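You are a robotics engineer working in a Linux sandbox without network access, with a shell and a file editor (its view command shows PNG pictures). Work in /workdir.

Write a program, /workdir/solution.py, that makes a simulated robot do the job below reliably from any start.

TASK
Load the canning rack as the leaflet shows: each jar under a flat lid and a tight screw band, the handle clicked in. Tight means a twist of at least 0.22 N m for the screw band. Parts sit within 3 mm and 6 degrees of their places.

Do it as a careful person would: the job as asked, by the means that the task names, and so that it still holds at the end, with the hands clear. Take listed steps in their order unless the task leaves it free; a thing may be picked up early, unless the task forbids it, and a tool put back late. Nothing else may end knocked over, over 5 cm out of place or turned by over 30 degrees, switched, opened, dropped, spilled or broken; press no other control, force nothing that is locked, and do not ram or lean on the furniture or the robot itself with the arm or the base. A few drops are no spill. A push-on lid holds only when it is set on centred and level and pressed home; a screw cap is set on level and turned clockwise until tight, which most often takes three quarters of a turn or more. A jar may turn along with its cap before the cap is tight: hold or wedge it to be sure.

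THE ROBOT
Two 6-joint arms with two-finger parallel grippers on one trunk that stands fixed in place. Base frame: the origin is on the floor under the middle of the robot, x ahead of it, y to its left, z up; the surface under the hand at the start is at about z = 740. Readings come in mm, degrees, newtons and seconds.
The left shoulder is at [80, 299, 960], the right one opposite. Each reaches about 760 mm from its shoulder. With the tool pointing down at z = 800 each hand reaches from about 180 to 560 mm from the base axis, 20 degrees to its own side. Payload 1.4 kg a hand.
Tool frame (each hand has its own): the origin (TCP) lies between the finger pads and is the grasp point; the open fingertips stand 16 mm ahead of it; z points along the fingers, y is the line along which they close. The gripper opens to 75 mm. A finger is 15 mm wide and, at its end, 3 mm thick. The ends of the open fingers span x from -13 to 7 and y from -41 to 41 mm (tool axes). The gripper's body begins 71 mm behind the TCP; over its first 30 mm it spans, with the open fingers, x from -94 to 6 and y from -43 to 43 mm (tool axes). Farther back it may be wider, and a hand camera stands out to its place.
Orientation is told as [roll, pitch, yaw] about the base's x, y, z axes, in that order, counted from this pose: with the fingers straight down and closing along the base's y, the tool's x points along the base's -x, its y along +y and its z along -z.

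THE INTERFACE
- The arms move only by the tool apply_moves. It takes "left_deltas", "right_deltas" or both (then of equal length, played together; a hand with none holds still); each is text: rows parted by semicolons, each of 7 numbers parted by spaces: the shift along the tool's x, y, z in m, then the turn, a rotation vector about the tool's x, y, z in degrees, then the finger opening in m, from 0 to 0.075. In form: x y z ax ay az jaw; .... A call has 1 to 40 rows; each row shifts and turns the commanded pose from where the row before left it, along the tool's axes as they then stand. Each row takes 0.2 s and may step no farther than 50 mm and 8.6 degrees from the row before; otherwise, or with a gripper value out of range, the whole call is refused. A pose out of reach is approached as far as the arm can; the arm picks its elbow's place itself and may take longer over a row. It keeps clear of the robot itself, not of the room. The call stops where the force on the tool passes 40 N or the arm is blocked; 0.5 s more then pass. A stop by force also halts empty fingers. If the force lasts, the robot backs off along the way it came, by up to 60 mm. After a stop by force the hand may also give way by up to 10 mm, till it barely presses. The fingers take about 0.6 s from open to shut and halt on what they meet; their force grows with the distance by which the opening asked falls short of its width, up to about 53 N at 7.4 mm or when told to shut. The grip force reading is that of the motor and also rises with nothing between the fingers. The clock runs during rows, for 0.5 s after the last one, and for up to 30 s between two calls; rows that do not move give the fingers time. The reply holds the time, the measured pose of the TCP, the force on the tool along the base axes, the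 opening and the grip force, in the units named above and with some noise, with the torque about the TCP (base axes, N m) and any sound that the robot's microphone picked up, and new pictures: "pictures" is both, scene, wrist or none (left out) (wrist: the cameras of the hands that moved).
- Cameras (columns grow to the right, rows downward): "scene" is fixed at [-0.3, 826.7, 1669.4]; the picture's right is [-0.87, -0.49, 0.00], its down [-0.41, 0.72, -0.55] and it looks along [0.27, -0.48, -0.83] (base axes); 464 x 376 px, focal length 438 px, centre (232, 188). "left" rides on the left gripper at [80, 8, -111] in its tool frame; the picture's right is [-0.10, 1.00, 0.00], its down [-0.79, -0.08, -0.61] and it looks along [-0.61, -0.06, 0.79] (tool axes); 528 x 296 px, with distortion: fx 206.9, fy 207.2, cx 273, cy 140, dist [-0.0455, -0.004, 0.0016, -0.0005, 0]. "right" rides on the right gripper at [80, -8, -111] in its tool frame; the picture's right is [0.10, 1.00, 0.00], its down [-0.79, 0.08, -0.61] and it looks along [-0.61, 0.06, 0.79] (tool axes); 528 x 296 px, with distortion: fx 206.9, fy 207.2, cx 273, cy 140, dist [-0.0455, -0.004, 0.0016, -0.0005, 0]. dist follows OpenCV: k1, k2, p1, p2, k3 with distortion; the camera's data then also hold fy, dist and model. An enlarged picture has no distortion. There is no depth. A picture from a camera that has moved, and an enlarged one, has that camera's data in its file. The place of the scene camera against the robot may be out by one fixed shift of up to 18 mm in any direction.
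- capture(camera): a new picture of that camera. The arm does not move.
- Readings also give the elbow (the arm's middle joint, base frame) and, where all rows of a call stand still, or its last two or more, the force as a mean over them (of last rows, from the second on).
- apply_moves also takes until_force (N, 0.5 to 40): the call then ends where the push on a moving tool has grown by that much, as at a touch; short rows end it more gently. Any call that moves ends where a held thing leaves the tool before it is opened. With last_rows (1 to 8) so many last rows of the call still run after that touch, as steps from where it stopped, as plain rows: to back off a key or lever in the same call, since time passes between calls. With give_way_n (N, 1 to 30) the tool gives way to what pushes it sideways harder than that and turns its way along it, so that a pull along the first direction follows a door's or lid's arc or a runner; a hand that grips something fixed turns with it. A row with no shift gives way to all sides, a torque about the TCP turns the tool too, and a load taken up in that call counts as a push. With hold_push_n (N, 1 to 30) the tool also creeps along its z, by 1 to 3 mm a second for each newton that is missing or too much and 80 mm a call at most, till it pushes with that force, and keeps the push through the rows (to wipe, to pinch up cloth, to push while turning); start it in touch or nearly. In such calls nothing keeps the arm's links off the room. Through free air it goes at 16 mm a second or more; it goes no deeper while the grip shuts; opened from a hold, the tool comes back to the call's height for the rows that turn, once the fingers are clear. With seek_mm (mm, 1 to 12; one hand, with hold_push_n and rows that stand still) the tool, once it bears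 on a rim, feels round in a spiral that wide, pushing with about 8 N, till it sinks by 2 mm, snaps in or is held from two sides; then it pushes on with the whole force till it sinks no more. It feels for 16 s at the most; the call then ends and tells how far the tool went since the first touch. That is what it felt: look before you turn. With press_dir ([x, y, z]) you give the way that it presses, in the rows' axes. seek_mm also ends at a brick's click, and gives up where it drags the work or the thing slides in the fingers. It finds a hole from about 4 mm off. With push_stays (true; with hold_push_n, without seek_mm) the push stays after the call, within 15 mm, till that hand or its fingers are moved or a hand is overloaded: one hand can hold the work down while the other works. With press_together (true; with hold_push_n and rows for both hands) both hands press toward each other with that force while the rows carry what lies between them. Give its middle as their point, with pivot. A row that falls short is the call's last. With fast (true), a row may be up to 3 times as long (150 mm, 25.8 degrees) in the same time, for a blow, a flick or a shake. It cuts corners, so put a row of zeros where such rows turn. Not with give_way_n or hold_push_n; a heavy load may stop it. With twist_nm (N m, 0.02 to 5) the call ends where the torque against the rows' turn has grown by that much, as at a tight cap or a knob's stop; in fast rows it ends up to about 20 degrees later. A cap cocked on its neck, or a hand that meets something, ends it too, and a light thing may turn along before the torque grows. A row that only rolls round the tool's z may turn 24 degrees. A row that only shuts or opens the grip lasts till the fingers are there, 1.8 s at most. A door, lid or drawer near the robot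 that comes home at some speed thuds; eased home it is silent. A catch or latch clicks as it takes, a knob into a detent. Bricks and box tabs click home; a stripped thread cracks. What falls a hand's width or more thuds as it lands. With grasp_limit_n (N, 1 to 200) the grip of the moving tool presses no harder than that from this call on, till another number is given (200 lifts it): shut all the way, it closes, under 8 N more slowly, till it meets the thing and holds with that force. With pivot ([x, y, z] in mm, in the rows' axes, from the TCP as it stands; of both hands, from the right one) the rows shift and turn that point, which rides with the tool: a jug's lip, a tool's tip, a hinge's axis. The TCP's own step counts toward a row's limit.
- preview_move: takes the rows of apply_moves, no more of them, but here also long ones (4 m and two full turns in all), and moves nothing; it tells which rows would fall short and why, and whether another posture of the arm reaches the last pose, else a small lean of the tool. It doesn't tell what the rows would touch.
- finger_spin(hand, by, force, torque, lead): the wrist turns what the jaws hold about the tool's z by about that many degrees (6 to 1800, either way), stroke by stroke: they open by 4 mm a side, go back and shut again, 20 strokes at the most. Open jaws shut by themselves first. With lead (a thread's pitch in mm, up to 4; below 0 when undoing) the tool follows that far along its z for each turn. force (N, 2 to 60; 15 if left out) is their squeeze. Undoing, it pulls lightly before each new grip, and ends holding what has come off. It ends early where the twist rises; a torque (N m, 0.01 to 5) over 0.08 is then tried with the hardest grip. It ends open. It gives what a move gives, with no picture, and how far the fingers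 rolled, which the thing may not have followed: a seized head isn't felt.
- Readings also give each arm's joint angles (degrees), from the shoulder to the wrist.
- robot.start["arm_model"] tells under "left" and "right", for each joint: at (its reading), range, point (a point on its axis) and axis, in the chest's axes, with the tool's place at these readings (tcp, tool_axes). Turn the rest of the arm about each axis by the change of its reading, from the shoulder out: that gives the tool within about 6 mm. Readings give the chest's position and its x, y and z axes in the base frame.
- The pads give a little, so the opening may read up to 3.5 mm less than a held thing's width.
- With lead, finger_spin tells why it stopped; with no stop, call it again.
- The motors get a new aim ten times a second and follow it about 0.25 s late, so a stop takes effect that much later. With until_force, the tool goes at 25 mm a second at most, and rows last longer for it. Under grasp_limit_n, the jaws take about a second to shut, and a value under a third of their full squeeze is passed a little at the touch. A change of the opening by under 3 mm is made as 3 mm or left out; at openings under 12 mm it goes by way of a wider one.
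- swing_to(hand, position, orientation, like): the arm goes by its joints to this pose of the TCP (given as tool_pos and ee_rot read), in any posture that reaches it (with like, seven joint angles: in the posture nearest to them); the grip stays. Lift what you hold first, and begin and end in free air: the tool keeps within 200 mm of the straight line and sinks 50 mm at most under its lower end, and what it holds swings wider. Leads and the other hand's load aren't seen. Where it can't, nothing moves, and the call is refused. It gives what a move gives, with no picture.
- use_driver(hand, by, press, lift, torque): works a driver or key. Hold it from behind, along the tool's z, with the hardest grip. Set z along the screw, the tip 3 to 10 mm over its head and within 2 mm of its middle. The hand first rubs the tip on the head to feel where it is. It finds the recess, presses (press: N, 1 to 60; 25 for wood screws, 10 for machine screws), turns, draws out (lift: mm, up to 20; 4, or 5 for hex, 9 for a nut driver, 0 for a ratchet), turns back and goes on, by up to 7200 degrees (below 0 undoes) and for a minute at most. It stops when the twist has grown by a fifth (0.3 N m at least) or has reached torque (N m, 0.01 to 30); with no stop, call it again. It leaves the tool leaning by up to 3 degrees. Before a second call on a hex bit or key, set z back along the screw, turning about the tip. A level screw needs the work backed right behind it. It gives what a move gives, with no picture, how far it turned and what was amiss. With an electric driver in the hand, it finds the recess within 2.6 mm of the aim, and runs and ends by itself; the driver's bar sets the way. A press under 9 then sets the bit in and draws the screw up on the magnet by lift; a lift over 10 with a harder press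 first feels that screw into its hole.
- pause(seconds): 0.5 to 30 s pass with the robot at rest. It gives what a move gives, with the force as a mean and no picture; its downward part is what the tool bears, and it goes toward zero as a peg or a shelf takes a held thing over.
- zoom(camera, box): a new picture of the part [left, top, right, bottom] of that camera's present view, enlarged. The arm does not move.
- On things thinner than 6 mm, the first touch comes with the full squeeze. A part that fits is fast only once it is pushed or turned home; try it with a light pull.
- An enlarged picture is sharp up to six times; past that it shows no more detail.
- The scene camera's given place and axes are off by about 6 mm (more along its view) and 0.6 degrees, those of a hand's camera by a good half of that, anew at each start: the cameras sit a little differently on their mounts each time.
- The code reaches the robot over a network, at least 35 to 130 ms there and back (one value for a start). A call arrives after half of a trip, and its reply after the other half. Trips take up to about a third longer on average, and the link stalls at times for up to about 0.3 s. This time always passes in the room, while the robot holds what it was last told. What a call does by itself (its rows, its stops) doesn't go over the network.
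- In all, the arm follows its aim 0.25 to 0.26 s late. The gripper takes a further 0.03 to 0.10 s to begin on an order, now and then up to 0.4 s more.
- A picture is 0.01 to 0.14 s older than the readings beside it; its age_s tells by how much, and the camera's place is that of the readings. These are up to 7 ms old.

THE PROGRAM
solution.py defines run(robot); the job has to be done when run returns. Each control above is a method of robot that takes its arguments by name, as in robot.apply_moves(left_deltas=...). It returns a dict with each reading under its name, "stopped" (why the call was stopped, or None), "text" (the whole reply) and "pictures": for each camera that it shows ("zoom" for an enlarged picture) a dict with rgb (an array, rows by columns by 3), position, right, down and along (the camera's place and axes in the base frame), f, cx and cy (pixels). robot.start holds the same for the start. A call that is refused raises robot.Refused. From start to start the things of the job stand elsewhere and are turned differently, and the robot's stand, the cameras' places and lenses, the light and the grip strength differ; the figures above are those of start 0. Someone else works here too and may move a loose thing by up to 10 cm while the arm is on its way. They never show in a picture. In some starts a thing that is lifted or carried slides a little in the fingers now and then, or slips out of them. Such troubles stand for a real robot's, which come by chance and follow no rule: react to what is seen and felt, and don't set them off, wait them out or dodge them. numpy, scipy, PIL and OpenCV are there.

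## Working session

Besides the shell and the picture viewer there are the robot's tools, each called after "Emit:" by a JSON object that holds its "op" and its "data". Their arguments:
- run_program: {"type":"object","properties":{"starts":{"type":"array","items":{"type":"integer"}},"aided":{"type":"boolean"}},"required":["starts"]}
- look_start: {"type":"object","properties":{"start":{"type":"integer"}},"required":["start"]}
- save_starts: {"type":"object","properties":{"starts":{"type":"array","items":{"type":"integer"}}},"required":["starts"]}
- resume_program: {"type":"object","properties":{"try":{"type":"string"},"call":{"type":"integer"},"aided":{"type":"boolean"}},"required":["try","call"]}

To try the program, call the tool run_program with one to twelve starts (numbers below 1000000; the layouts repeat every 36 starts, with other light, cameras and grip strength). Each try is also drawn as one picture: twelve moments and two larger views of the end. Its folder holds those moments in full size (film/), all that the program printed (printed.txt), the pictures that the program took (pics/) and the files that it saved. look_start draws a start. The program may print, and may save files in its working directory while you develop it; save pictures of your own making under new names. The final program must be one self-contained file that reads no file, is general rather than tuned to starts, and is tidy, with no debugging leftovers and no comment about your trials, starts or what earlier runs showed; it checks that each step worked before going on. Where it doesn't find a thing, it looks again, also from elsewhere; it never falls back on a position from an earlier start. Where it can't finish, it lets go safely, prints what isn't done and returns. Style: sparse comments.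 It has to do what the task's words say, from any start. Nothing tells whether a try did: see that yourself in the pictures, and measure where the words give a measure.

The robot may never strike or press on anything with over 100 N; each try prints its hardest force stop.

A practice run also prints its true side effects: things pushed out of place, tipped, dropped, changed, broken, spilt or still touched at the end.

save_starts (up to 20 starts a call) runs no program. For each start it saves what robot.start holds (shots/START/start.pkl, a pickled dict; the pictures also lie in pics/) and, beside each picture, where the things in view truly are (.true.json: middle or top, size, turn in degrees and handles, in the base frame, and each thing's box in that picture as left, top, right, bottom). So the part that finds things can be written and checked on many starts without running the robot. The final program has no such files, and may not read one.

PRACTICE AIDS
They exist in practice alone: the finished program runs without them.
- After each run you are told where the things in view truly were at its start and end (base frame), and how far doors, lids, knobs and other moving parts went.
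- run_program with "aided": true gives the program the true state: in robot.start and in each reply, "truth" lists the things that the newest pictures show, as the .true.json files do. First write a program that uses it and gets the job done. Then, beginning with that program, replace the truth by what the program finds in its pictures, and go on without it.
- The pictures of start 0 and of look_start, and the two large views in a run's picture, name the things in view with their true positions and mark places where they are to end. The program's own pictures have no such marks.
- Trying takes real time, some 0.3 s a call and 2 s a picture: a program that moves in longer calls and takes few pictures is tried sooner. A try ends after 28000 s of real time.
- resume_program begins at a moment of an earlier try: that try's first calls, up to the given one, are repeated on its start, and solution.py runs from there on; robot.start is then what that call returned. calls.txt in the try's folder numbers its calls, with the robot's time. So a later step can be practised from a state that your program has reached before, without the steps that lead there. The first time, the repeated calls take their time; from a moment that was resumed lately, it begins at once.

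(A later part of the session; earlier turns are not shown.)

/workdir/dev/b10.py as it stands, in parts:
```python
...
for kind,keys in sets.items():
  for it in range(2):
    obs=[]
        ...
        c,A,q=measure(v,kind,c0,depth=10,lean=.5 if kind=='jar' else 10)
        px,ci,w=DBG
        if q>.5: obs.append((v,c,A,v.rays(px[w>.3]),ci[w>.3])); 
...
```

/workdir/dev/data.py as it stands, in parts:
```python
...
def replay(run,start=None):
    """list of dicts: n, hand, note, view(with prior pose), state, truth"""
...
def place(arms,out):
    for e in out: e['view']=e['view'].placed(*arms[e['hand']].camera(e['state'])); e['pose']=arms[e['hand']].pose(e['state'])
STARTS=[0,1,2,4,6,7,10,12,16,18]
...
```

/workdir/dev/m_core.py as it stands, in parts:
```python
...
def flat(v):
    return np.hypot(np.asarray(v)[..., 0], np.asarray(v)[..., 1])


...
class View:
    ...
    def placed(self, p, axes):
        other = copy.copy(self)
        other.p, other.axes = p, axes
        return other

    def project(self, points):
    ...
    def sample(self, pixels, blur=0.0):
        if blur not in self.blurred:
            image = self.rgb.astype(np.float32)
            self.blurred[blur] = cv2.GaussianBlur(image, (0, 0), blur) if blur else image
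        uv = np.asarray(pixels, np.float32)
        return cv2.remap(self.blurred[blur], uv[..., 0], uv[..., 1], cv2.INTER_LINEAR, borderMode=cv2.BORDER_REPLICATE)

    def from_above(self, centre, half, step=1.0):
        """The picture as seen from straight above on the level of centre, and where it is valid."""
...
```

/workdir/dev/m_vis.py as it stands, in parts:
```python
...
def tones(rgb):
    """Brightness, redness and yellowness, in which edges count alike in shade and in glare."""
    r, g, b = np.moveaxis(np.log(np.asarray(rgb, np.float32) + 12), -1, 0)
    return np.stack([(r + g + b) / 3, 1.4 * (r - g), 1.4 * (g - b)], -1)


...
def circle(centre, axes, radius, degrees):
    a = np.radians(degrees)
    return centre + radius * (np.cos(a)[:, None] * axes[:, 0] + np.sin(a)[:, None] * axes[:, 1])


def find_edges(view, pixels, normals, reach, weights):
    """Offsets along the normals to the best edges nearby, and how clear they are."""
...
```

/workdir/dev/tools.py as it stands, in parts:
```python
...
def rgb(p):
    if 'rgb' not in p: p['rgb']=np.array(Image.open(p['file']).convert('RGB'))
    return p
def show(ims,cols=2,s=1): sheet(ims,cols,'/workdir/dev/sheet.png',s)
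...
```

View /workdir/start0/pics/000_scene.png

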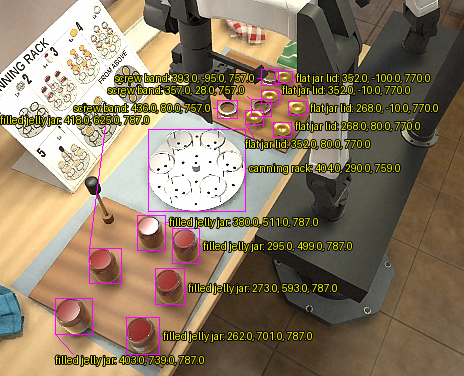

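```bash
cd /workdir/dev; cat > c1.py <<'E'
from data import *
import sys
s=int(sys.argv[1])
arms,out,T=replay((16,s))
ims=[]
for e in out:
    if not e['zoom']:
        im=e['view'].rgb.copy(); cv2.putText(im,f"{e['n']} {e['note']}",(4,16),0,.55,(0,255,255),2); ims.append(im)
print(len(ims), [ (e['n'],e['note'],e['view'].rgb.shape) for e in out if e['zoom']][:12])
show(ims[:21],3,1)
E
python3 c1.py 16; sed -i 's/for it in range(2):/for it in range(2):/; s/px,ci,w=DBG/import data; px,ci,w=data.DBG/' b10.py; time python3 b10.py | tail -60
```

```text
21 [(4, 'fingers', (296, 528, 3)), (8, 'rack', (296, 528, 3)), (11, 'rack', (296, 528, 3)), (14, 'tile', (296, 528, 3)), (15, 'tile', (296, 528, 3)), (16, 'tile', (296, 528, 3)), (19, 'rack', (296, 528, 3)), (20, 'tile', (296, 528, 3)), (21, 'tile', (296, 528, 3)), (22, 'tile', (296, 528, 3)), (25, 'rack', (296, 528, 3)), (26, 'fingers', (296, 528, 3))]
jar [20.5  -4.31 21.16  0.  ] 0.03746488357531064
(9, 23) jar [  3.51   2.22 -10.88] 0.7 [0.  0.3 0. ]
(9, 106) jar [ 0.57  4.86 -9.79] 0.53 [-0.1  0.2  0. ]
(9, 108) jar [  2.6    4.36 -10.56] 0.47 [-0.   0.2  0. ]
(9, 110) jar [  4.41   2.18 -11.33] 0.49 [-0.   0.1  0. ]
(9, 112) jar [  4.56  -0.53 -10.8 ] 0.48 [-0.   0.2  0. ]
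(9, 114) jar [  2.86  -2.67 -11.13] 0.42 [0.  0.1 0. ]
(7, 89) jar [ 1.02  2.05 -9.73] 0.71 [-0.1  0.3  0. ]
(7, 98) jar [-7.08 -2.37  7.87] 0.47 [ 0.1 -0.1  0. ]
jar [20.5  -7.49 20.73  0.  ] 0.028457797557557285
lid [24.5  0.  24.5 -2.4] 0.033925689704163986
(9, 38) lid [-0.87  1.03 -3.6 ] 0.94 [-0.8 -0.3  0. ]
(9, 44) lid [-0.3   1.22 -2.64] 0.94 [-1.  -1.1  0. ]
(9, 49) lid [-0.73  2.07 -1.78] 0.97 [ 2.5 -2.4  0. ]
(10, 4) lid [ 0.75 -1.85 -2.2 ] 0.99 [-0.4  0.6  0. ]
(10, 11) lid [ 1.44 -1.55 -1.62] 0.95 [-0.3  0.6  0. ]
(10, 13) lid [ 2.1  -2.41 -2.28] 0.95 [-1.   0.2  0. ]
(10, 17) lid [-1.12  0.43 -2.51] 0.92 [-0.9 -0.2  0. ]
(10, 21) lid [-0.49  0.63 -2.47] 0.95 [6.5 5.7 0. ]
(10, 28) lid [ 0.27 -0.09 -2.04] 1.0 [3.5 5.  0. ]
lid [24.5  0.  24.5 -2.4] 0.033953582272728156
band [20.    0.   27.03 -0.3 ] 0.04537949356039128
(10, 32) band [-0.73  0.44 -3.24] 0.96 [-0.5  0.4  0. ]
(10, 35) band [-0.28  1.03 -2.88] 0.99 [-0.5  0.5  0. ]
(10, 37) band [-0.08  1.31 -2.93] 0.95 [-0.6  0.3  0. ]
(10, 41) band [-1.52  1.37 -1.23] 0.93 [0.2 0.4 0. ]
(10, 47) band [-1.63  1.03 -0.79] 0.91 [ 0.2 -0.3  0. ]
(10, 55) band [-2.6   0.24 -1.59] 0.94 [1.8 0.3 0. ]
(10, 66) band [-0.38  2.6  -1.86] 0.93 [-10.3   2.3   0. ]
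(10, 88) band [-0.18  1.4  -1.35] 0.9 [-0.5  0.9  0. ]
(10, 107) band [-1.05  3.48 -1.67] 0.91 [-0.3  1.   0. ]
(13, 27) band [-0.29  1.35 -0.92] 0.92 [-0.5  0.9  0. ]
(13, 56) band [-0.17  1.73 -1.05] 0.93 [-0.5  1.1  0. ]
band [20.    0.   26.99 -0.25] 0.04462488865954839
{'canning rack': [246.0, 246.0, 38.0], 'filled jelly jar': [56.0, 56.0, 74.0], 'flat jar lid': [49.0, 49.0, 5.0], 'screw band': [55.0, 54.0, 14.0]}
real	0m4.471s
user	0m6.749s
sys	0m0.141s
```

View /workdir/dev/sheet.png

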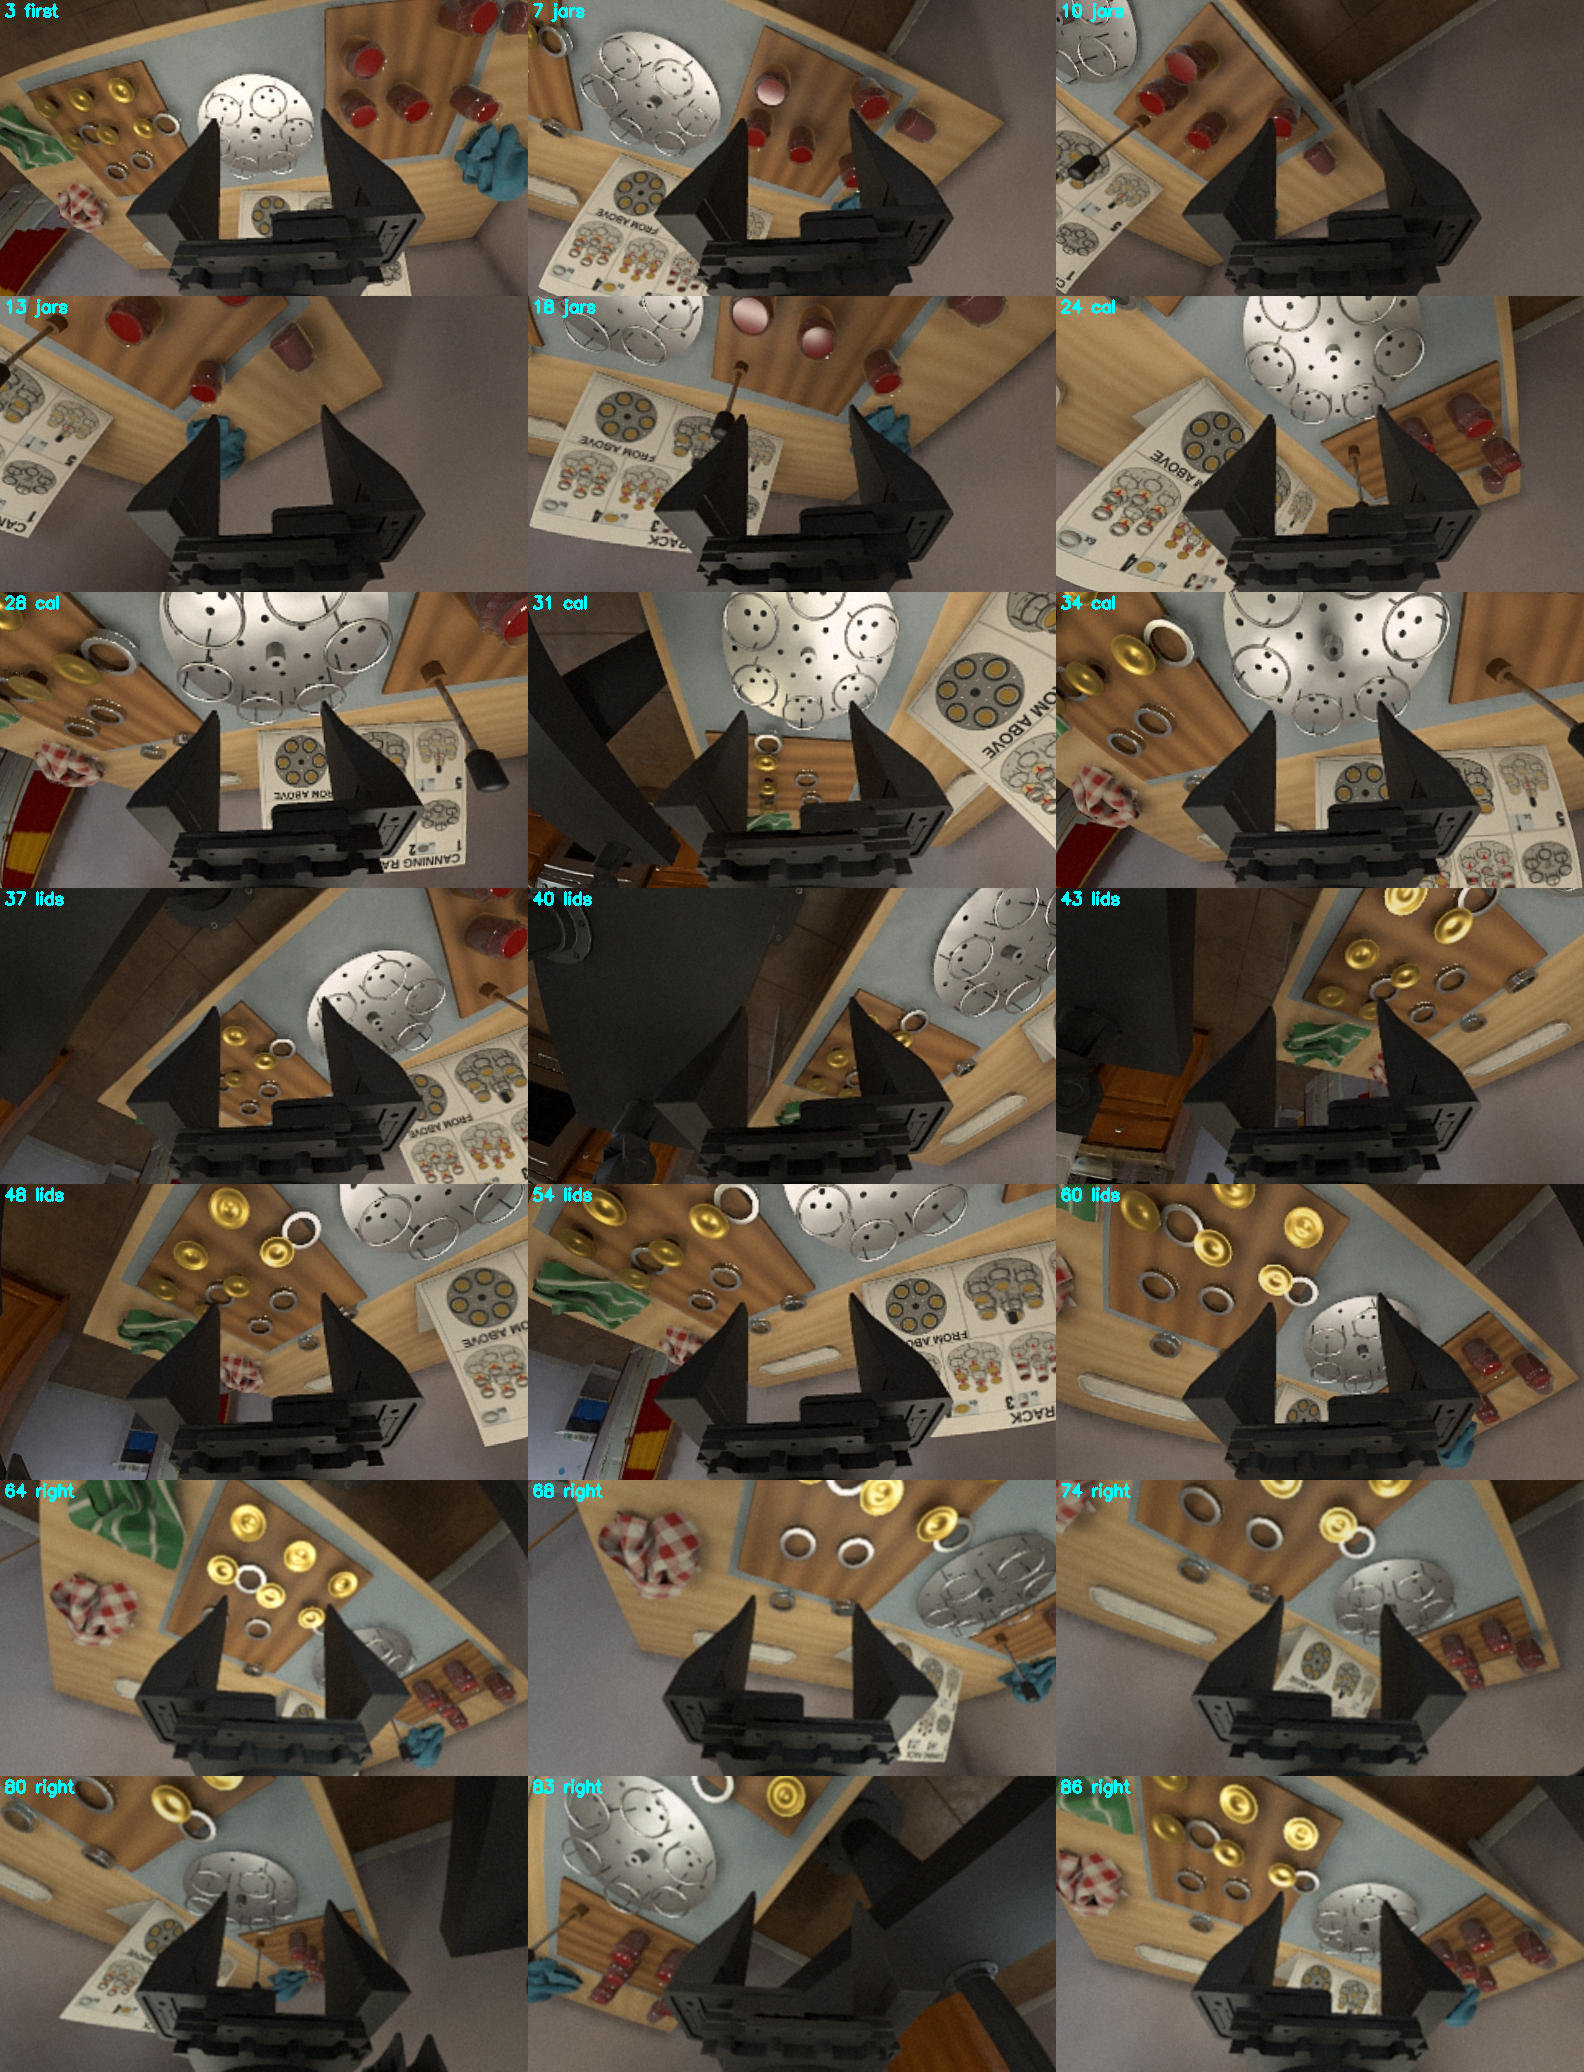

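```bash
cd /workdir/dev; cat > c2.py <<'E'
from data import *
for s in STARTS:
    arms,out,T=replay((16,s))
    r=[t for t in T if 'rack' in t['name']][0]
    print('start',s,'rack',r['centre'],r['yaw'])
    for nm in ('screw band','filled jelly jar','flat jar lid'):
        U=[]
        for t in T:
            if t['name']==nm and not any(flat(np.array(t['centre'])-u['centre'])<5 for u in U): U.append(t)
        print('  ',nm[-4:],' '.join(f"({t['centre'][0]:.0f},{t['centre'][1]:.0f},{t['centre'][2]:.0f}|{flat(np.array(t['centre'])-[60,300,0]):.0f}"+(f"/{flat(np.array(t['centre'])-[60,-300,0]):.0f})" if nm!='filled jelly jar' else ')') for t in U))
print(T[0], set(t['name'] for t in T))
E
python3 c2.py
```

```text
start 0 rack [404.0, 290.0, 759.0] -88.0
   band (436,80,757|436/535) (357,28,757|403/442) (393,-95,757|517/391)
    jar (262,701,787|449) (273,593,787|362) (295,499,787|308) (403,739,787|557) (418,625,787|484) (380,511,787|383)
    lid (268,80,770|303/433) (268,-10,770|373/357) (268,-100,770|451/289) (352,80,770|366/479) (352,-10,770|426/412) (352,-100,770|495/354)
start 1 rack [455.0, 254.0, 759.0] -99.0
   band (609,38,757|608/645) (500,51,757|506/563) (488,-166,757|633/448)
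    jar (301,676,787|447) (340,550,787|375) (340,460,787|322) (484,743,767|613) (430,602,787|478) (440,460,787|412)
    lid (318,30,770|373/419) (318,-60,770|443/352) (318,-150,770|519/298) (402,30,770|436/475) (402,-60,770|497/418) (402,-150,770|565/373)
start 2 rack [579.0, 256.0, 759.0] 96.0
   band (412,36,757|440/487) (516,-29,757|562/530) (407,-143,757|563/381)
    jar (380,559,787|412) (509,549,787|513) (383,461,787|361) (559,662,787|616) (454,639,787|520) (520,446,787|483)
    lid (368,30,770|410/451) (368,-60,770|474/390) (368,-150,770|545/343) (452,30,770|476/512) (452,-60,770|532/460) (452,-150,770|597/420)
start 4 rack [415.0, 196.0, 759.0] -81.0
   band (490,-2,757|525/523) (456,-94,757|559/446) (471,-205,757|651/422) (628,-25,753|654/631)
    jar (315,696,767|471) (349,505,787|354) (349,396,787|305) (481,610,787|523) (449,506,787|440) (450,416,787|407)
    lid (318,-20,770|411/381) (318,-110,770|484/320) (318,-200,770|563/277) (402,-20,770|468/442) (402,-110,770|534/391) (402,-200,770|606/356)
start 6 rack [476.0, 185.0, 759.0] -98.0
   band (550,-11,757|580/569) (443,-114,757|564/426) (486,-200,757|657/438)
    jar (298,604,787|386) (331,497,787|335) (300,394,787|258) (471,621,787|521) (431,493,787|418) (427,403,787|381)
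    lid (318,-20,770|411/381) (318,-110,770|484/320) (318,-200,770|563/277) (402,-20,770|468/442) (402,-110,770|534/391) (402,-200,770|606/356)
start 7 rack [531.0, 248.0, 759.0] 7.0
   band (546,13,757|564/578) (551,-107,757|638/528) (458,-98,757|563/446)
    jar (340,646,787|445) (354,547,787|384) (578,674,787|639) (440,683,787|540) (394,451,787|367) (484,537,787|486)
    lid (368,30,770|410/451) (368,-60,770|474/390) (368,-150,770|545/343) (452,30,770|476/512) (452,-60,770|532/460) (452,-150,770|597/420)
start 10 rack [452.0, 184.0, 759.0] 7.0
   band (410,-12,757|469/453) (436,-110,757|556/421) (436,-200,757|626/389)
    jar (247,592,787|347) (464,596,787|501) (282,399,787|243) (377,686,767|499) (412,500,787|405) (382,401,787|337)
    lid (268,-20,770|382/349) (268,-110,770|460/282) (268,-200,770|542/231) (352,-20,770|433/405) (352,-110,770|503/348) (352,-200,770|579/309)
start 12 rack [470.0, 189.0, 759.0] -168.0
   band (509,-7,757|544/536) (612,-3,757|630/627) (517,-169,757|655/475)
    jar (394,623,787|465) (393,499,787|388) (398,410,787|355) (487,595,787|519) (520,507,787|504) (498,416,787|453)
    lid (368,-20,770|444/416) (368,-110,770|513/362) (368,-200,770|587/324) (452,-20,770|506/482) (452,-110,770|567/436) (452,-200,770|635/405)
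start 16 rack [515.0, 195.0, 759.0] -90.0
   band (540,-86,757|616/526) (448,-154,757|597/415) (456,22,757|484/510)
    jar (365,681,768|488) (348,552,787|383) (386,395,787|340) (505,613,787|544) (481,483,787|459) (476,393,787|426)
    lid (368,-20,770|444/416) (368,-110,770|513/362) (368,-200,770|587/324) (452,-20,770|506/482) (452,-110,770|567/436) (452,-200,770|635/405)
start 18 rack [532.0, 245.0, 759.0] 6.0
   band (502,65,757|501/573) (529,-37,757|578/538) (416,34,757|444/488)
    jar (404,686,787|517) (356,574,787|403) (348,448,787|324) (557,740,768|664) (490,550,787|497) (536,452,787|500)
    lid (371,41,770|405/462) (366,-49,770|464/396) (362,-139,770|533/342) (454,37,770|474/518) (450,-53,770|526/462) (446,-143,770|588/417)
{'name': 'canning rack', 'centre': [532.0, 245.0, 759.0], 'size': [246.0, 246.0, 38.0], 'yaw': 6.0, 'tilt': 0, 'foot_top_z': [740.0, 778.0]} {'filled jelly jar', 'flat jar lid', 'screw band', 'canning rack'}
```

```bash
cd /workdir/dev; cat > c3.py <<'E'
from data import *
M=pickle.load(open('M16.pkl','rb'))
ims=[]
for s in STARTS:
    arms,out,T=replay((16,s))
    for h in arms: arms[h].model=M[s,h]
    place(arms,out)
    V=[e for e in out if e['note']=='right' and not e['zoom']]
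    e=V[2]
    top,valid,grid=e['view'].from_above(np.array([520.,-60,760]),250)
    im=(255*(top/255)**.7).astype(np.uint8)[::-1,::-1].copy()
    for b,col in (((60,300),(0,255,0)),((60,-300),(0,0,255))):
        for r in (600,660): cv2.circle(im,(int(250-(b[1]+60)),int(250-(b[0]-520))),r,col,1)
    cv2.putText(im,str(s),(4,16),0,.55,(0,255,255),2); ims.append(im[:400,60:460])
show(ims,4,1)
E
python3 c3.py
```

```text
(no output)
```

View /workdir/dev/sheet.png

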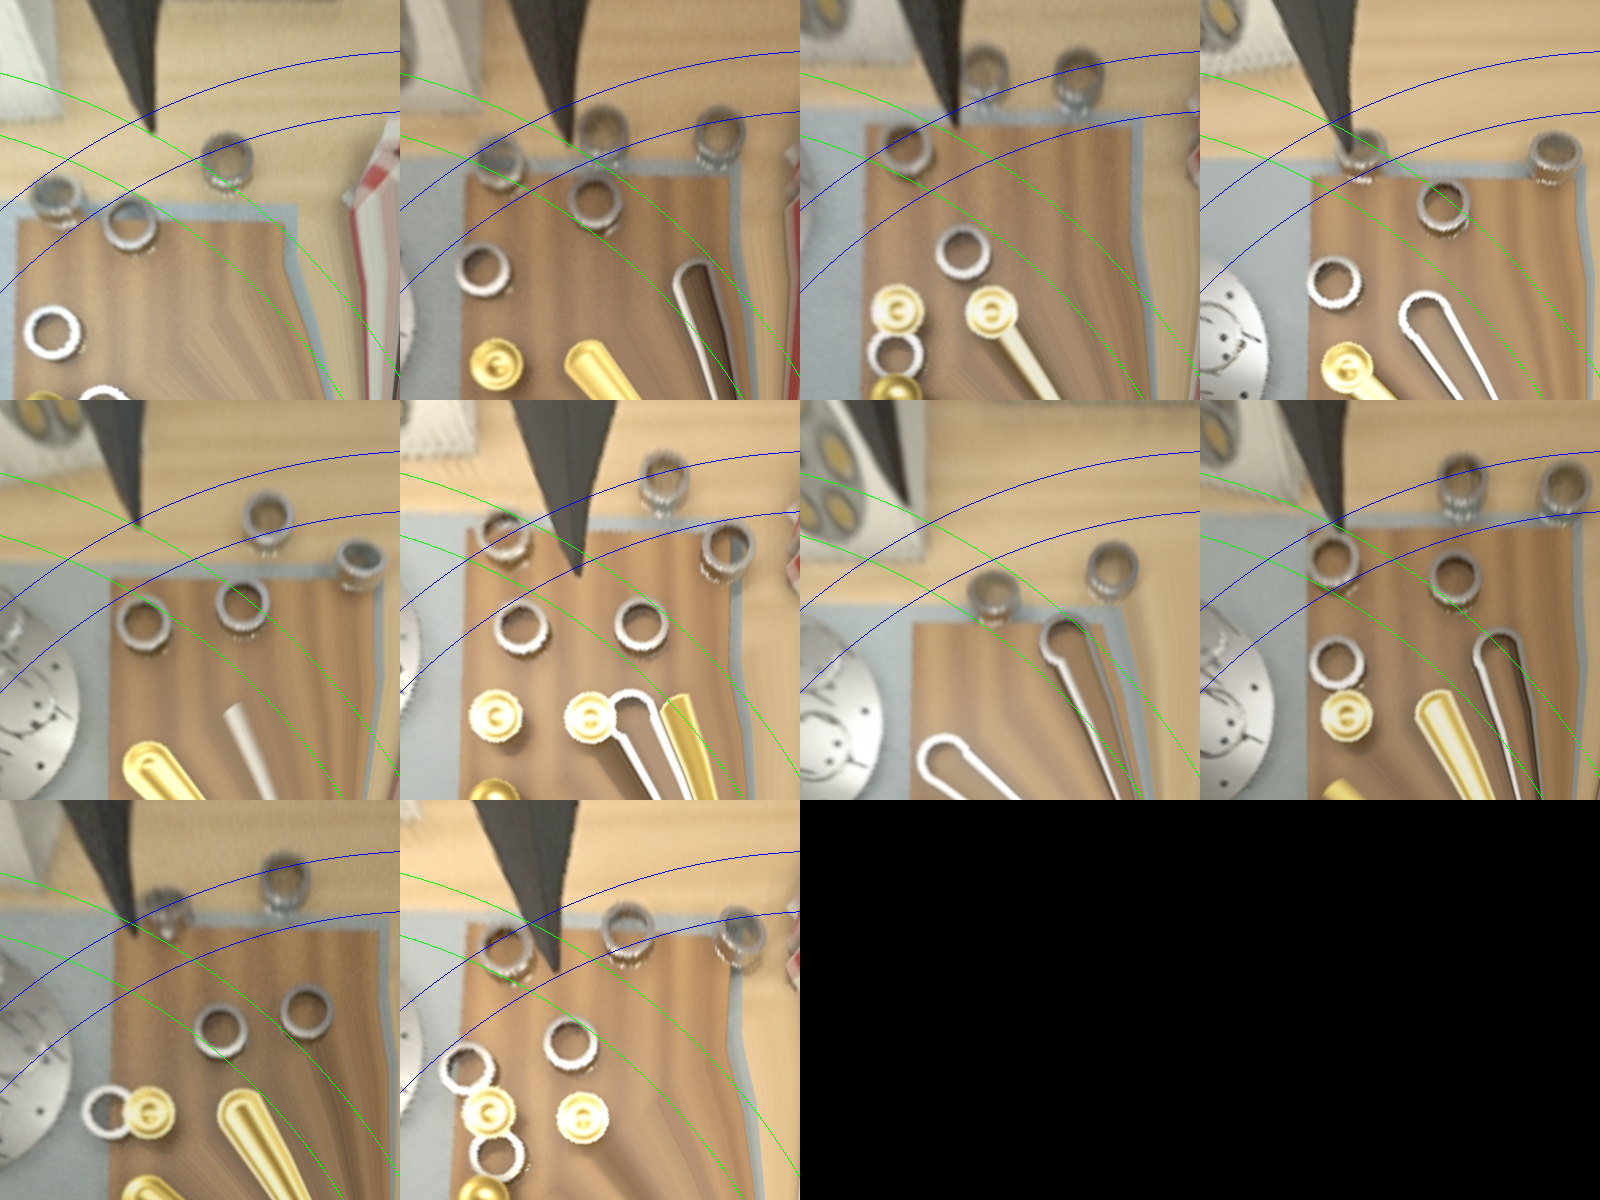

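```bash
cd /workdir/dev; cat exp10.py; echo -----; cat exp8.py | head -70; echo ----; tail -40 ../runs/015_start0/printed.txt | cut -c1-220
```

```text
def TT(r,name,near):
    c=[t for t in r['truth'] if name in t['name']]
    if not c: return None
    t=min(c,key=lambda t:flat(np.array(t['centre'])-at_height(near,0))); return np.array(t['centre']+[t['yaw'],t['tilt']]).astype(int)
def run(robot):
    robot=Logged(robot); np.set_printoptions(precision=2,suppress=True,linewidth=160)
    robot.start=dict(robot.start,pictures=robot.capture(camera='left')['pictures']); L=Arm(robot,'left'); L.model=MODEL0; rack=RACK0; L.command=CMD; h=H; L.jaw=66
    ring=L.point(h)+[0,0,-2.5]
    def rep(tag):
        r=robot.zoom(camera='left',box=[160,10,380,170]); d=rotvec(L.command[1]@L.read[1].T); j,b=TT(r,'jelly',ring),TT(r,'band',ring)
        print(tag,robot._n,(L.point(h)-ring).round(1),np.round(L.reply.get('left_mean force'),0),L.reply['left_torque'],L.width,'jar',j,'band',b[[0,1,2,4]],'rel',wrap(b[3]-j[3]),TT(r,'rack',ring)[[0,1,3]],[s for s in L.reply if 'sound' in s or 'hear' in s])
    ax=tool(100,10); L.move(ring+[0,0,3]-ax@h,ax); L.move(ring-ax@h,ax); L.trim(ring,h); L.grip(0,grasp_limit_n=200); rep('grip')
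    ax=tool(-80,10); L.move(at_height(ring,L.point(h)[2])-ax@h,ax,force=np.array([0,0,-6.])); rep('first')
    L.move(L.pose()[0],wait=2); L.grip(66)
    ring=ring+[0,0,-1]; pivot=at_height(ring,776.5)
    r0=TT(robot.capture(camera='left'),'rack',ring); home=ring.copy()
    for d,F,tilt,N,y0 in ((0,0,0,14,45),(0,0,0,28,45),(0,10,0,28,45),(-88,3,18,8,30),(-88,3,22,8,30),(-88,3,26,8,30),(180,5,22,12,30)):
        j=TT(robot.capture(camera='left'),'band',ring); ring=at_height(home+np.r_[j[:2]-[399,376],0],home[2]); rk=TT(robot.capture(camera='left'),'rack',ring)
        pivot=at_height(np.r_[rk[:2]+home[:2]-[399,376],0]+polar(85,rk[3]+180),776.5)
        ax=tool(y0,10); L.move(ring+[0,0,4]-ax@h,ax); L.move(ring-ax@h,ax); L.trim(ring,h); L.grip(0); print('---',d,F,tilt,N); rep('grip')
        z0=L.point(h)[2]; f=polar(F,d,-N)
        def at(t,y):
            W=rot(polar(t,d+90)); a=np.radians(t); c=pivot+W@UP*(z0-747-(29.5-28*np.sin(a))/np.cos(a))
            return c-W@tool(y,10)@h,W@tool(y,10)
        L.follow([at(t,y0) for t in np.linspace(0,tilt,5)],force=f); rep('wedge')
        for yaw in np.arange(y0-15,y0-61,-15):
            L.follow([at(tilt,y) for y in np.arange(yaw+10,yaw-1,-5)],force=f); rep(yaw)
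            if abs(L.reply['left_torque'][2])>0.6: break
        L.follow([at(t,yaw) for t in np.linspace(tilt,0,5)],force=np.array([0,0,-3.])); L.follow([at(0,yaw)]); L.grip(66); rep('open')
-----
def TT(r,name,near):
    c=[t for t in r['truth'] if name in t['name']]
    if not c: return None
    t=min(c,key=lambda t:flat(np.array(t['centre'])-at_height(near,0))); return np.array(t['centre']+[t['yaw'],t['tilt']])
def run(robot):
    robot=Logged(robot); np.set_printoptions(precision=2,suppress=True,linewidth=160)
    robot.start=dict(robot.start,pictures=robot.capture(camera='left')['pictures']); L=Arm(robot,'left'); L.model=MODEL0; rack=RACK0; L.command=CMD; h=H; L.jaw=66
    ring=L.point(h)
    def rep(tag):
        r=robot.zoom(camera='left',box=[180,40,360,170]); d=rotvec(L.command[1]@L.read[1].T)
        print(tag,robot._n,(L.point(h)-ring).round(1),'lag',d.round(1),L.reply.get('left_mean force'),L.reply['left_torque'],L.width,L.reply['left_gripper_force'],'jar',TT(r,'jelly',ring),'band',TT(r,'band',ring),[s for s in L.reply if 'sound' in s or 'hear' in s])
    for s,f in enumerate((6,6,14,22)):
        ax=tool(100,10); L.move(ring-ax@h,ax); L.trim(ring,h); L.grip(0,grasp_limit_n=200); rep('grip')
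        for yaw in range(80,-90,-20):
            ax=tool(yaw,10); L.move(at_height(ring,L.point(h)[2])-ax@h,ax,force=np.array([0,0,-f])); rep((f,yaw))
            if abs(rotvec(L.command[1]@L.read[1].T)[2])>7: break
        ring[2]=L.point(h)[2]; L.move(L.pose()[0],wait=2); L.grip(66); rep('open')
----
wedge 47 [-3.  -1.1 -5.7] [ 1.  0. 22.] [-0.07, 0.06, 0.0] 53.1 jar [ 400  376  784 -100    0] band [400 376 818   0] rel -8.0 [404 290 -88] []
30 49 [-2.4 -1.  -5.2] [-1. -0. 23.] [-0.05, -0.07, 0.17] 53.1 jar [ 399  375  784 -114    0] band [399 375 818   0] rel -8.0 [404 290 -88] []
15 51 [-3.3 -2.  -4.9] [-0. -0. 22.] [0.06, 0.14, 0.15] 53.1 jar [ 398  375  784 -129    0] band [398 375 818   0] rel -8.0 [404 290 -88] []
0 53 [-2.8 -2.7 -4.9] [ 1. -0. 22.] [0.04, 0.14, 0.17] 53.1 jar [ 399  375  784 -143    0] band [399 375 818   0] rel -9.0 [404 290 -88] []
-15 55 [-2.5 -2.6 -4.8] [ 1. -1. 21.] [0.11, 0.1, 0.16] 53.1 jar [ 399  375  784 -158    0] band [399 375 818   0] rel -9.0 [404 290 -88] []
open 59 [ 3.2 -1.1 -1.9] [ 1.  0. -0.] [0.01, 0.04, 0.04] 66.0 jar [ 399  375  784 -160    0] band [399 375 818   0] rel -8.0 [404 290 -88] []
--- 0 10 0 28
grip 67 [ 0.2  0.3 -1.1] [ 0. -0.  0.] [0.0, 0.09, 0.03] 53.7 jar [ 399  375  784 -160    0] band [399 375 818   0] rel -8.0 [404 290 -88] []
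wedge 69 [ 5.   0.  -3.9] [-9. -1. 26.] [0.04, 0.1, -0.01] 53.7 jar [ 402  376  784 -159    0] band [403 376 818   0] rel -9.0 [404 290 -88] []
30 71 [ 5.8  0.4 -3.9] [-6. -0. 25.] [0.15, 0.39, 0.22] 53.7 jar [ 403  376  784 -173    0] band [403 376 818   0] rel -9.0 [404 290 -88] []
15 73 [ 5.3  0.  -3.7] [-7. -1. 22.] [0.09, 0.26, 0.21] 53.7 jar [402 376 784 172   0] band [402 376 818   0] rel -9.0 [404 290 -88] []
0 75 [ 5.9 -0.4 -3.7] [-8. -1. 22.] [0.13, 0.17, 0.19] 53.7 jar [402 376 784 158   0] band [403 376 818   0] rel -10.0 [404 290 -88] []
-15 77 [ 6.4 -0.5 -3.9] [-8. -1. 24.] [0.14, 0.19, 0.24] 53.7 jar [403 376 784 143   0] band [403 376 818   0] rel -9.0 [404 290 -88] []
open 81 [ 2.7 -0.1 -0.9] [ 0. -0. -1.] [0.02, -0.03, -0.01] 65.7 jar [402 377 784 142   0] band [402 377 818   0] rel -10.0 [404 290 -88] []
--- -88 3 18 8
grip 88 [ 0.  -0.3  0.4] [-1. -1.  1.] [0.0, 0.04, 0.0] 52.8 jar [402 377 784 142   0] band [402 377 818   0] rel -10.0 [404 290 -88] []
wedge 90 [  1.  -15.4   2.2] [-0.  6. 10.] [-0.78, -0.13, -0.27] 52.8 jar [401 371 788 142  14] band [403 363 821  14] rel -9.0 [404 290 -88] []
15 92 [  2.5 -16.1   2.7] [0. 4. 6.] [-0.3, 0.06, 0.53] 53.1 jar [401 370 789 135  15] band [404 362 822  15] rel -12.0 [403 289 -88] []
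0 94 [  7.1 -23.7   2.9] [-1.  2.  5.] [-0.09, -0.03, 0.16] 53.1 jar [405 362 789 117  15] band [409 354 822  15] rel -12.0 [399 281 -93] []
-15 96 [  6.8 -25.2   2.7] [ 1.  2. 10.] [-0.56, -0.11, 0.68] 53.1 jar [404 362 789 106  16] band [408 353 822  16] rel -13.0 [399 281 -94] []
open 100 [-0.2 -3.9 -2. ] [-1. -1.  1.] [-0.04, -0.02, 0.0] 66.0 jar [403 367 784  99   0] band [403 367 818   0] rel -13.0 [399 281 -94] []
--- -88 3 22 8
grip 107 [ 0.1  0.1 -3. ] [ 0. -0.  2.] [0.08, 0.05, 0.01] 53.4 jar [403 368 784  99   0] band [403 368 818   0] rel -13.0 [399 281 -94] []
wedge 109 [  5.1 -23.5  -1.5] [-1.  5.  8.] [-0.67, -0.1, -0.28] 53.1 jar [405 351 789  97  15] band [408 343 821  15] rel -13.0 [399 270 -93] []
15 111 [  8.6 -25.1  -1.7] [-1.  3.  7.] [-0.43, -0.15, 0.55] 53.1 jar [406 349 789  87  17] band [412 341 822  17] rel -14.0 [399 269 -94] []
0 113 [ 15.3 -31.2  -1.7] [-1.  3.  8.] [-0.7, -0.08, 0.65] 53.1 jar [414 344 789  73  17] band [419 335 822  17] rel -14.0 [ 396  264 -101] []
open 117 [ 6.6 -8.5 -2.2] [ 1. -2. -0.] [0.02, -0.03, 0.03] 66.3 jar [411 352 785  65   1] band [411 352 819   1] rel -14.0 [ 396  266 -101] []
--- -88 3 26 8
grip 128 [-0.6 -1.1  1.5] [-0. -1.  0.] [0.02, -0.01, -0.04] 53.1 jar [413 351 784  71   0] band [413 352 818   0] rel -14.0 [ 396  266 -101] []
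wedge 130 [  6.7 -32.2   3.1] [-2.  6.  8.] [-0.91, -0.1, -0.38] 53.4 jar [415 330 789  68  17] band [419 321 822  17] rel -13.0 [ 398  251 -101] []
15 132 [  8.5 -31.8   2.2] [-1.  2. 11.] [-0.68, -0.5, 0.69] 53.4 jar [416 330 789  61  18] band [421 321 821  18] rel -13.0 [ 398  251 -101] []
open 136 [ 5.9 -7.5  2.4] [ 1. -2.  0.] [-0.03, -0.02, 0.07] 66.6 jar [415 336 784  57   1] band [415 337 818   1] rel -14.0 [ 398  251 -102] []
--- 180 5 22 12
grip 147 [-0.4 -0.4 -1.9] [-1. -0.  0.] [-0.03, 0.0, -0.03] 54.0 jar [416 337 784  57   1] band [416 337 818   1] rel -13.0 [ 398  252 -102] []
wedge 149 [-36.7  -2.4  -3.5] [ 3. -0. 16.] [0.12, 0.28, 0.17] 54.0 jar [393 336 789  59  18] band [383 336 821  18] rel -13.0 [385 251 -98] []
15 151 [-32.6  -1.5  -2.7] [ 1. -1. 17.] [0.1, 0.2, 0.46] 54.0 jar [394 337 789  47  15] band [385 338 821  15] rel -14.0 [385 251 -98] []
0 153 [-33.3  -2.5  -2.3] [ 3.  1. 14.] [-0.08, 0.04, 0.19] 54.0 jar [394 336 789  30  15] band [385 336 821  15] rel -14.0 [385 251 -98] []
-15 155 [-32.8  -3.5  -2.1] [ 2.  0. 12.] [-0.02, -0.06, 0.15] 54.0 jar [393 335 789  15  15] band [384 335 821  15] rel -15.0 [385 251 -98] []
-30 157 [-32.7  -3.1  -1.8] [ 4. -0. 11.] [0.05, -0.02, 0.2] 54.0 jar [394 336 789  -1  16] band [384 335 821  16] rel -14.0 [385 251 -98] []
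open 161 [-1.  -2.7 -2.9] [-2. -0.  1.] [-0.02, 0.03, 0.02] 66.0 jar [398 337 784  -1   0] band [398 337 818   0] rel -14.0 [385 251 -98] []
```

```bash
cd /workdir/dev; cat > c4.py <<'E'
from data import *
ims=[]
for s in STARTS[:4]:
    arms,out,T=replay((16,s))
    for e in out:
        if e['note']=='fingers':
            a=arms[e['hand']]; v=e['view'].placed(a.mount,a.mount_axes)
            im=(255*(v.rgb/255)**.55).astype(np.uint8)
            for y in (-37.5,37.5):
                for P in ([6,y,16],[-3,y,16],[-19,y,0],[6,y,0],[6,y*41/37.5,16]):
                    cv2.circle(im,tuple(np.rint(v.project(P)).astype(int)),2,(0,255,0),-1)
            ims.append(im)
print(arms['left'].mount,arms['right'].mount, v.focal,v.centre)
show(ims,3,1)
E
python3 c4.py
```

```text
[  80.78    7.18 -110.44] [  80.39   -8.41 -111.03] [566.9 566.9] [257.5 175.8]
```

View /workdir/dev/sheet.png

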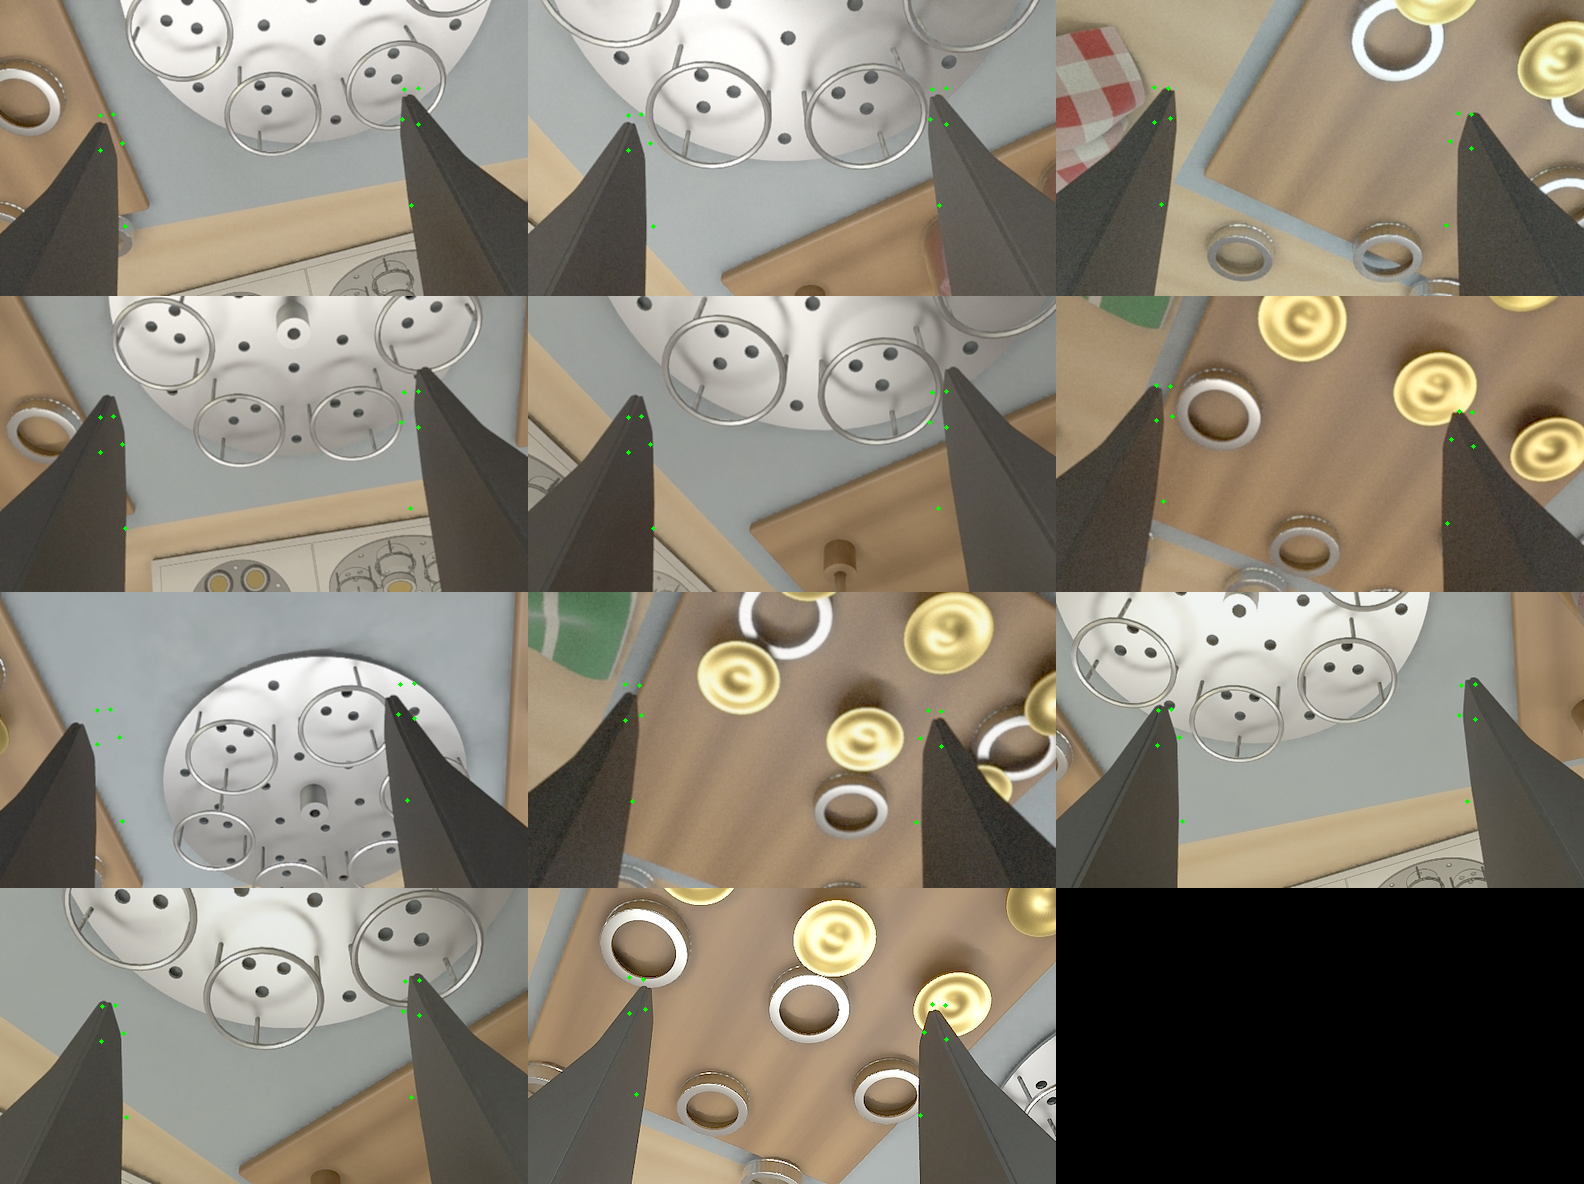

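```bash
cd /workdir/dev; cat > c5.py <<'E'
from data import *
P=[]
for s in STARTS:
    arms,out,T=replay((16,s))
    for e in out:
        if e['note']=='fingers':
            a=arms[e['hand']]; P.append((s,e['hand'],e['view'].placed(a.mount,a.mount_axes)))
F=np.array([[-30,37.5,-11],[-4,37.5,15],[5,37.5,16],[6,40,15],[6,43,0],[6,49,-12]],float)
def edges(F):
    t=np.linspace(.15,.85,6)[:,None]
    pts=np.concatenate([a+t*(b-a) for a,b in zip(F,F[1:])]); d=np.repeat(np.diff(F,axis=0),6,0)
    return np.r_[pts,pts*[1,-1,1]],np.r_[d,-d*[1,-1,1]]
def fit(view,F):
    pts,d=edges(F); px=view.project(pts); al=view.project(pts+.01*d)-px; n=np.c_[al[:,1],-al[:,0]]/np.linalg.norm(al,axis=1)[:,None]
    g=np.mgrid[-9:9.1:1.,-9:9.1:1.,-9:9.1:1.].reshape(3,-1).T
    q=view.project(pts[None]-g[:,None]); sc=(tones(view.sample(q+3*n,1.))-tones(view.sample(q-3*n,1.)))[...,0].clip(-.3,.6).mean(1)
    if abs(sc.min())>sc.max(): print('sign')
    x=g[sc.argmax()]
    for reach in (4,3):
        px=view.project(pts-x); found,clear=find_edges(view,px,n,reach,(1,0,0)); tgt=px+n*found[:,None]
        r=least_squares(lambda v:np.r_[((view.project(pts-v)-tgt)*n).sum(1)*clear/.5,v/4],x,loss='cauchy'); x=r.x
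    return x,tgt,n,clear,np.median(np.abs(r.fun))*.5,sc.max()
for it in range(4):
    R=[fit(v,F) for s,h,v in P]
    free=[(0,0),(1,0),(2,2),(3,1),(4,1),(5,1),(2,1)]
    def mis(y):
        G=F.copy()
        for i,f in enumerate(free): G[f]+=y[i]
        pts=edges(G)[0]; X=y[len(free):].reshape(-1,3)
        return np.r_[np.concatenate([((v.project(pts-x)-r[1])*r[2]).sum(1)*r[3]/.5 for (s,h,v),r,x in zip(P,R,X)]),(G[2,2]-16)/.02,(G[2,1]-37.5)/.02,y[:len(free)]/1]
    r=least_squares(mis,np.r_[np.zeros(len(free)),np.concatenate([r[0] for r in R])],loss='soft_l1',max_nfev=15)
    for i,f in enumerate(free): F[f]+=r.x[i]
print(F)
ims=[]
for (s,h,v),r in zip(P,R):
    print(s,h,r[0],round(r[4],2),round(r[5],2))
    im=cv2.resize((255*(v.rgb/255)**.55).astype(np.uint8),None,fx=2,fy=2)
    for p in v.project(edges(F)[0]-r[0]): cv2.circle(im,tuple(np.rint(p*2+.5).astype(int)),1,(0,255,0),-1)
    ims.append(im[100:])
print(np.mean([r[0] for r in R],0),np.std([r[0] for r in R],0))
show(ims[:2],1,1)
E
python3 c5.py
```

```text
[[-26.72  37.5  -11.  ]
 [ -6.38  37.5   15.  ]
 [  5.    37.55  15.55]
 [  6.    40.05  15.  ]
 [  6.    42.7    0.  ]
 [  6.    44.84 -12.  ]]
0 left [-0.44  1.12  2.44] 0.31 0.6
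0 left [-0.46  1.12  2.45] 0.3 0.56
0 right [-1.52 -2.1   0.69] 0.29 0.6
1 left [-7.64 -2.42  0.84] 0.24 0.57
1 left [-7.68 -2.43  0.91] 0.25 0.57
1 right [-0.46  1.88 -0.08] 0.33 0.6
2 left [-1.63  5.13  6.58] 0.3 0.6
2 right [-0.63 -0.31  3.47] 0.31 0.58
4 left [-3.69 -0.36  2.01] 0.23 0.6
4 left [-3.69 -0.35  2.06] 0.25 0.59
4 right [ 4.04 -1.15 -5.03] 0.27 0.59
6 left [ 5.44  4.22 -5.11] 0.15 0.6
6 left [ 5.48  4.24 -5.2 ] 0.14 0.53
6 right [ 1.83 -1.36 -1.82] 0.17 0.58
7 left [-0.27  3.66 -2.06] 0.31 0.59
7 left [-0.16  3.71 -2.21] 0.29 0.57
7 right [-4.97  0.36  1.28] 0.21 0.58
10 left [-1.89 -0.88  0.06] 0.12 0.6
10 left [-1.88 -0.87  0.02] 0.11 0.59
10 right [ 3.96 -0.36  3.33] 0.22 0.54
12 left [ 3.27 -2.78  0.68] 0.13 0.6
12 left [ 3.28 -2.78  0.66] 0.09 0.56
12 right [-0.97 -0.54  3.39] 0.11 0.57
16 left [-0.31  1.94 -1.55] 0.19 0.6
16 left [-0.27  1.96 -1.61] 0.17 0.57
16 right [ 6.27 -5.12 -4.29] 0.21 0.58
18 left [-0.69 -2.53  3.42] 0.36 0.6
18 left [-0.74 -2.58  3.63] 0.24 0.54
18 right [-3.21  2.26 -1.  ] 0.46 0.56
[-0.33  0.09  0.27] [3.46 2.52 2.88]
```

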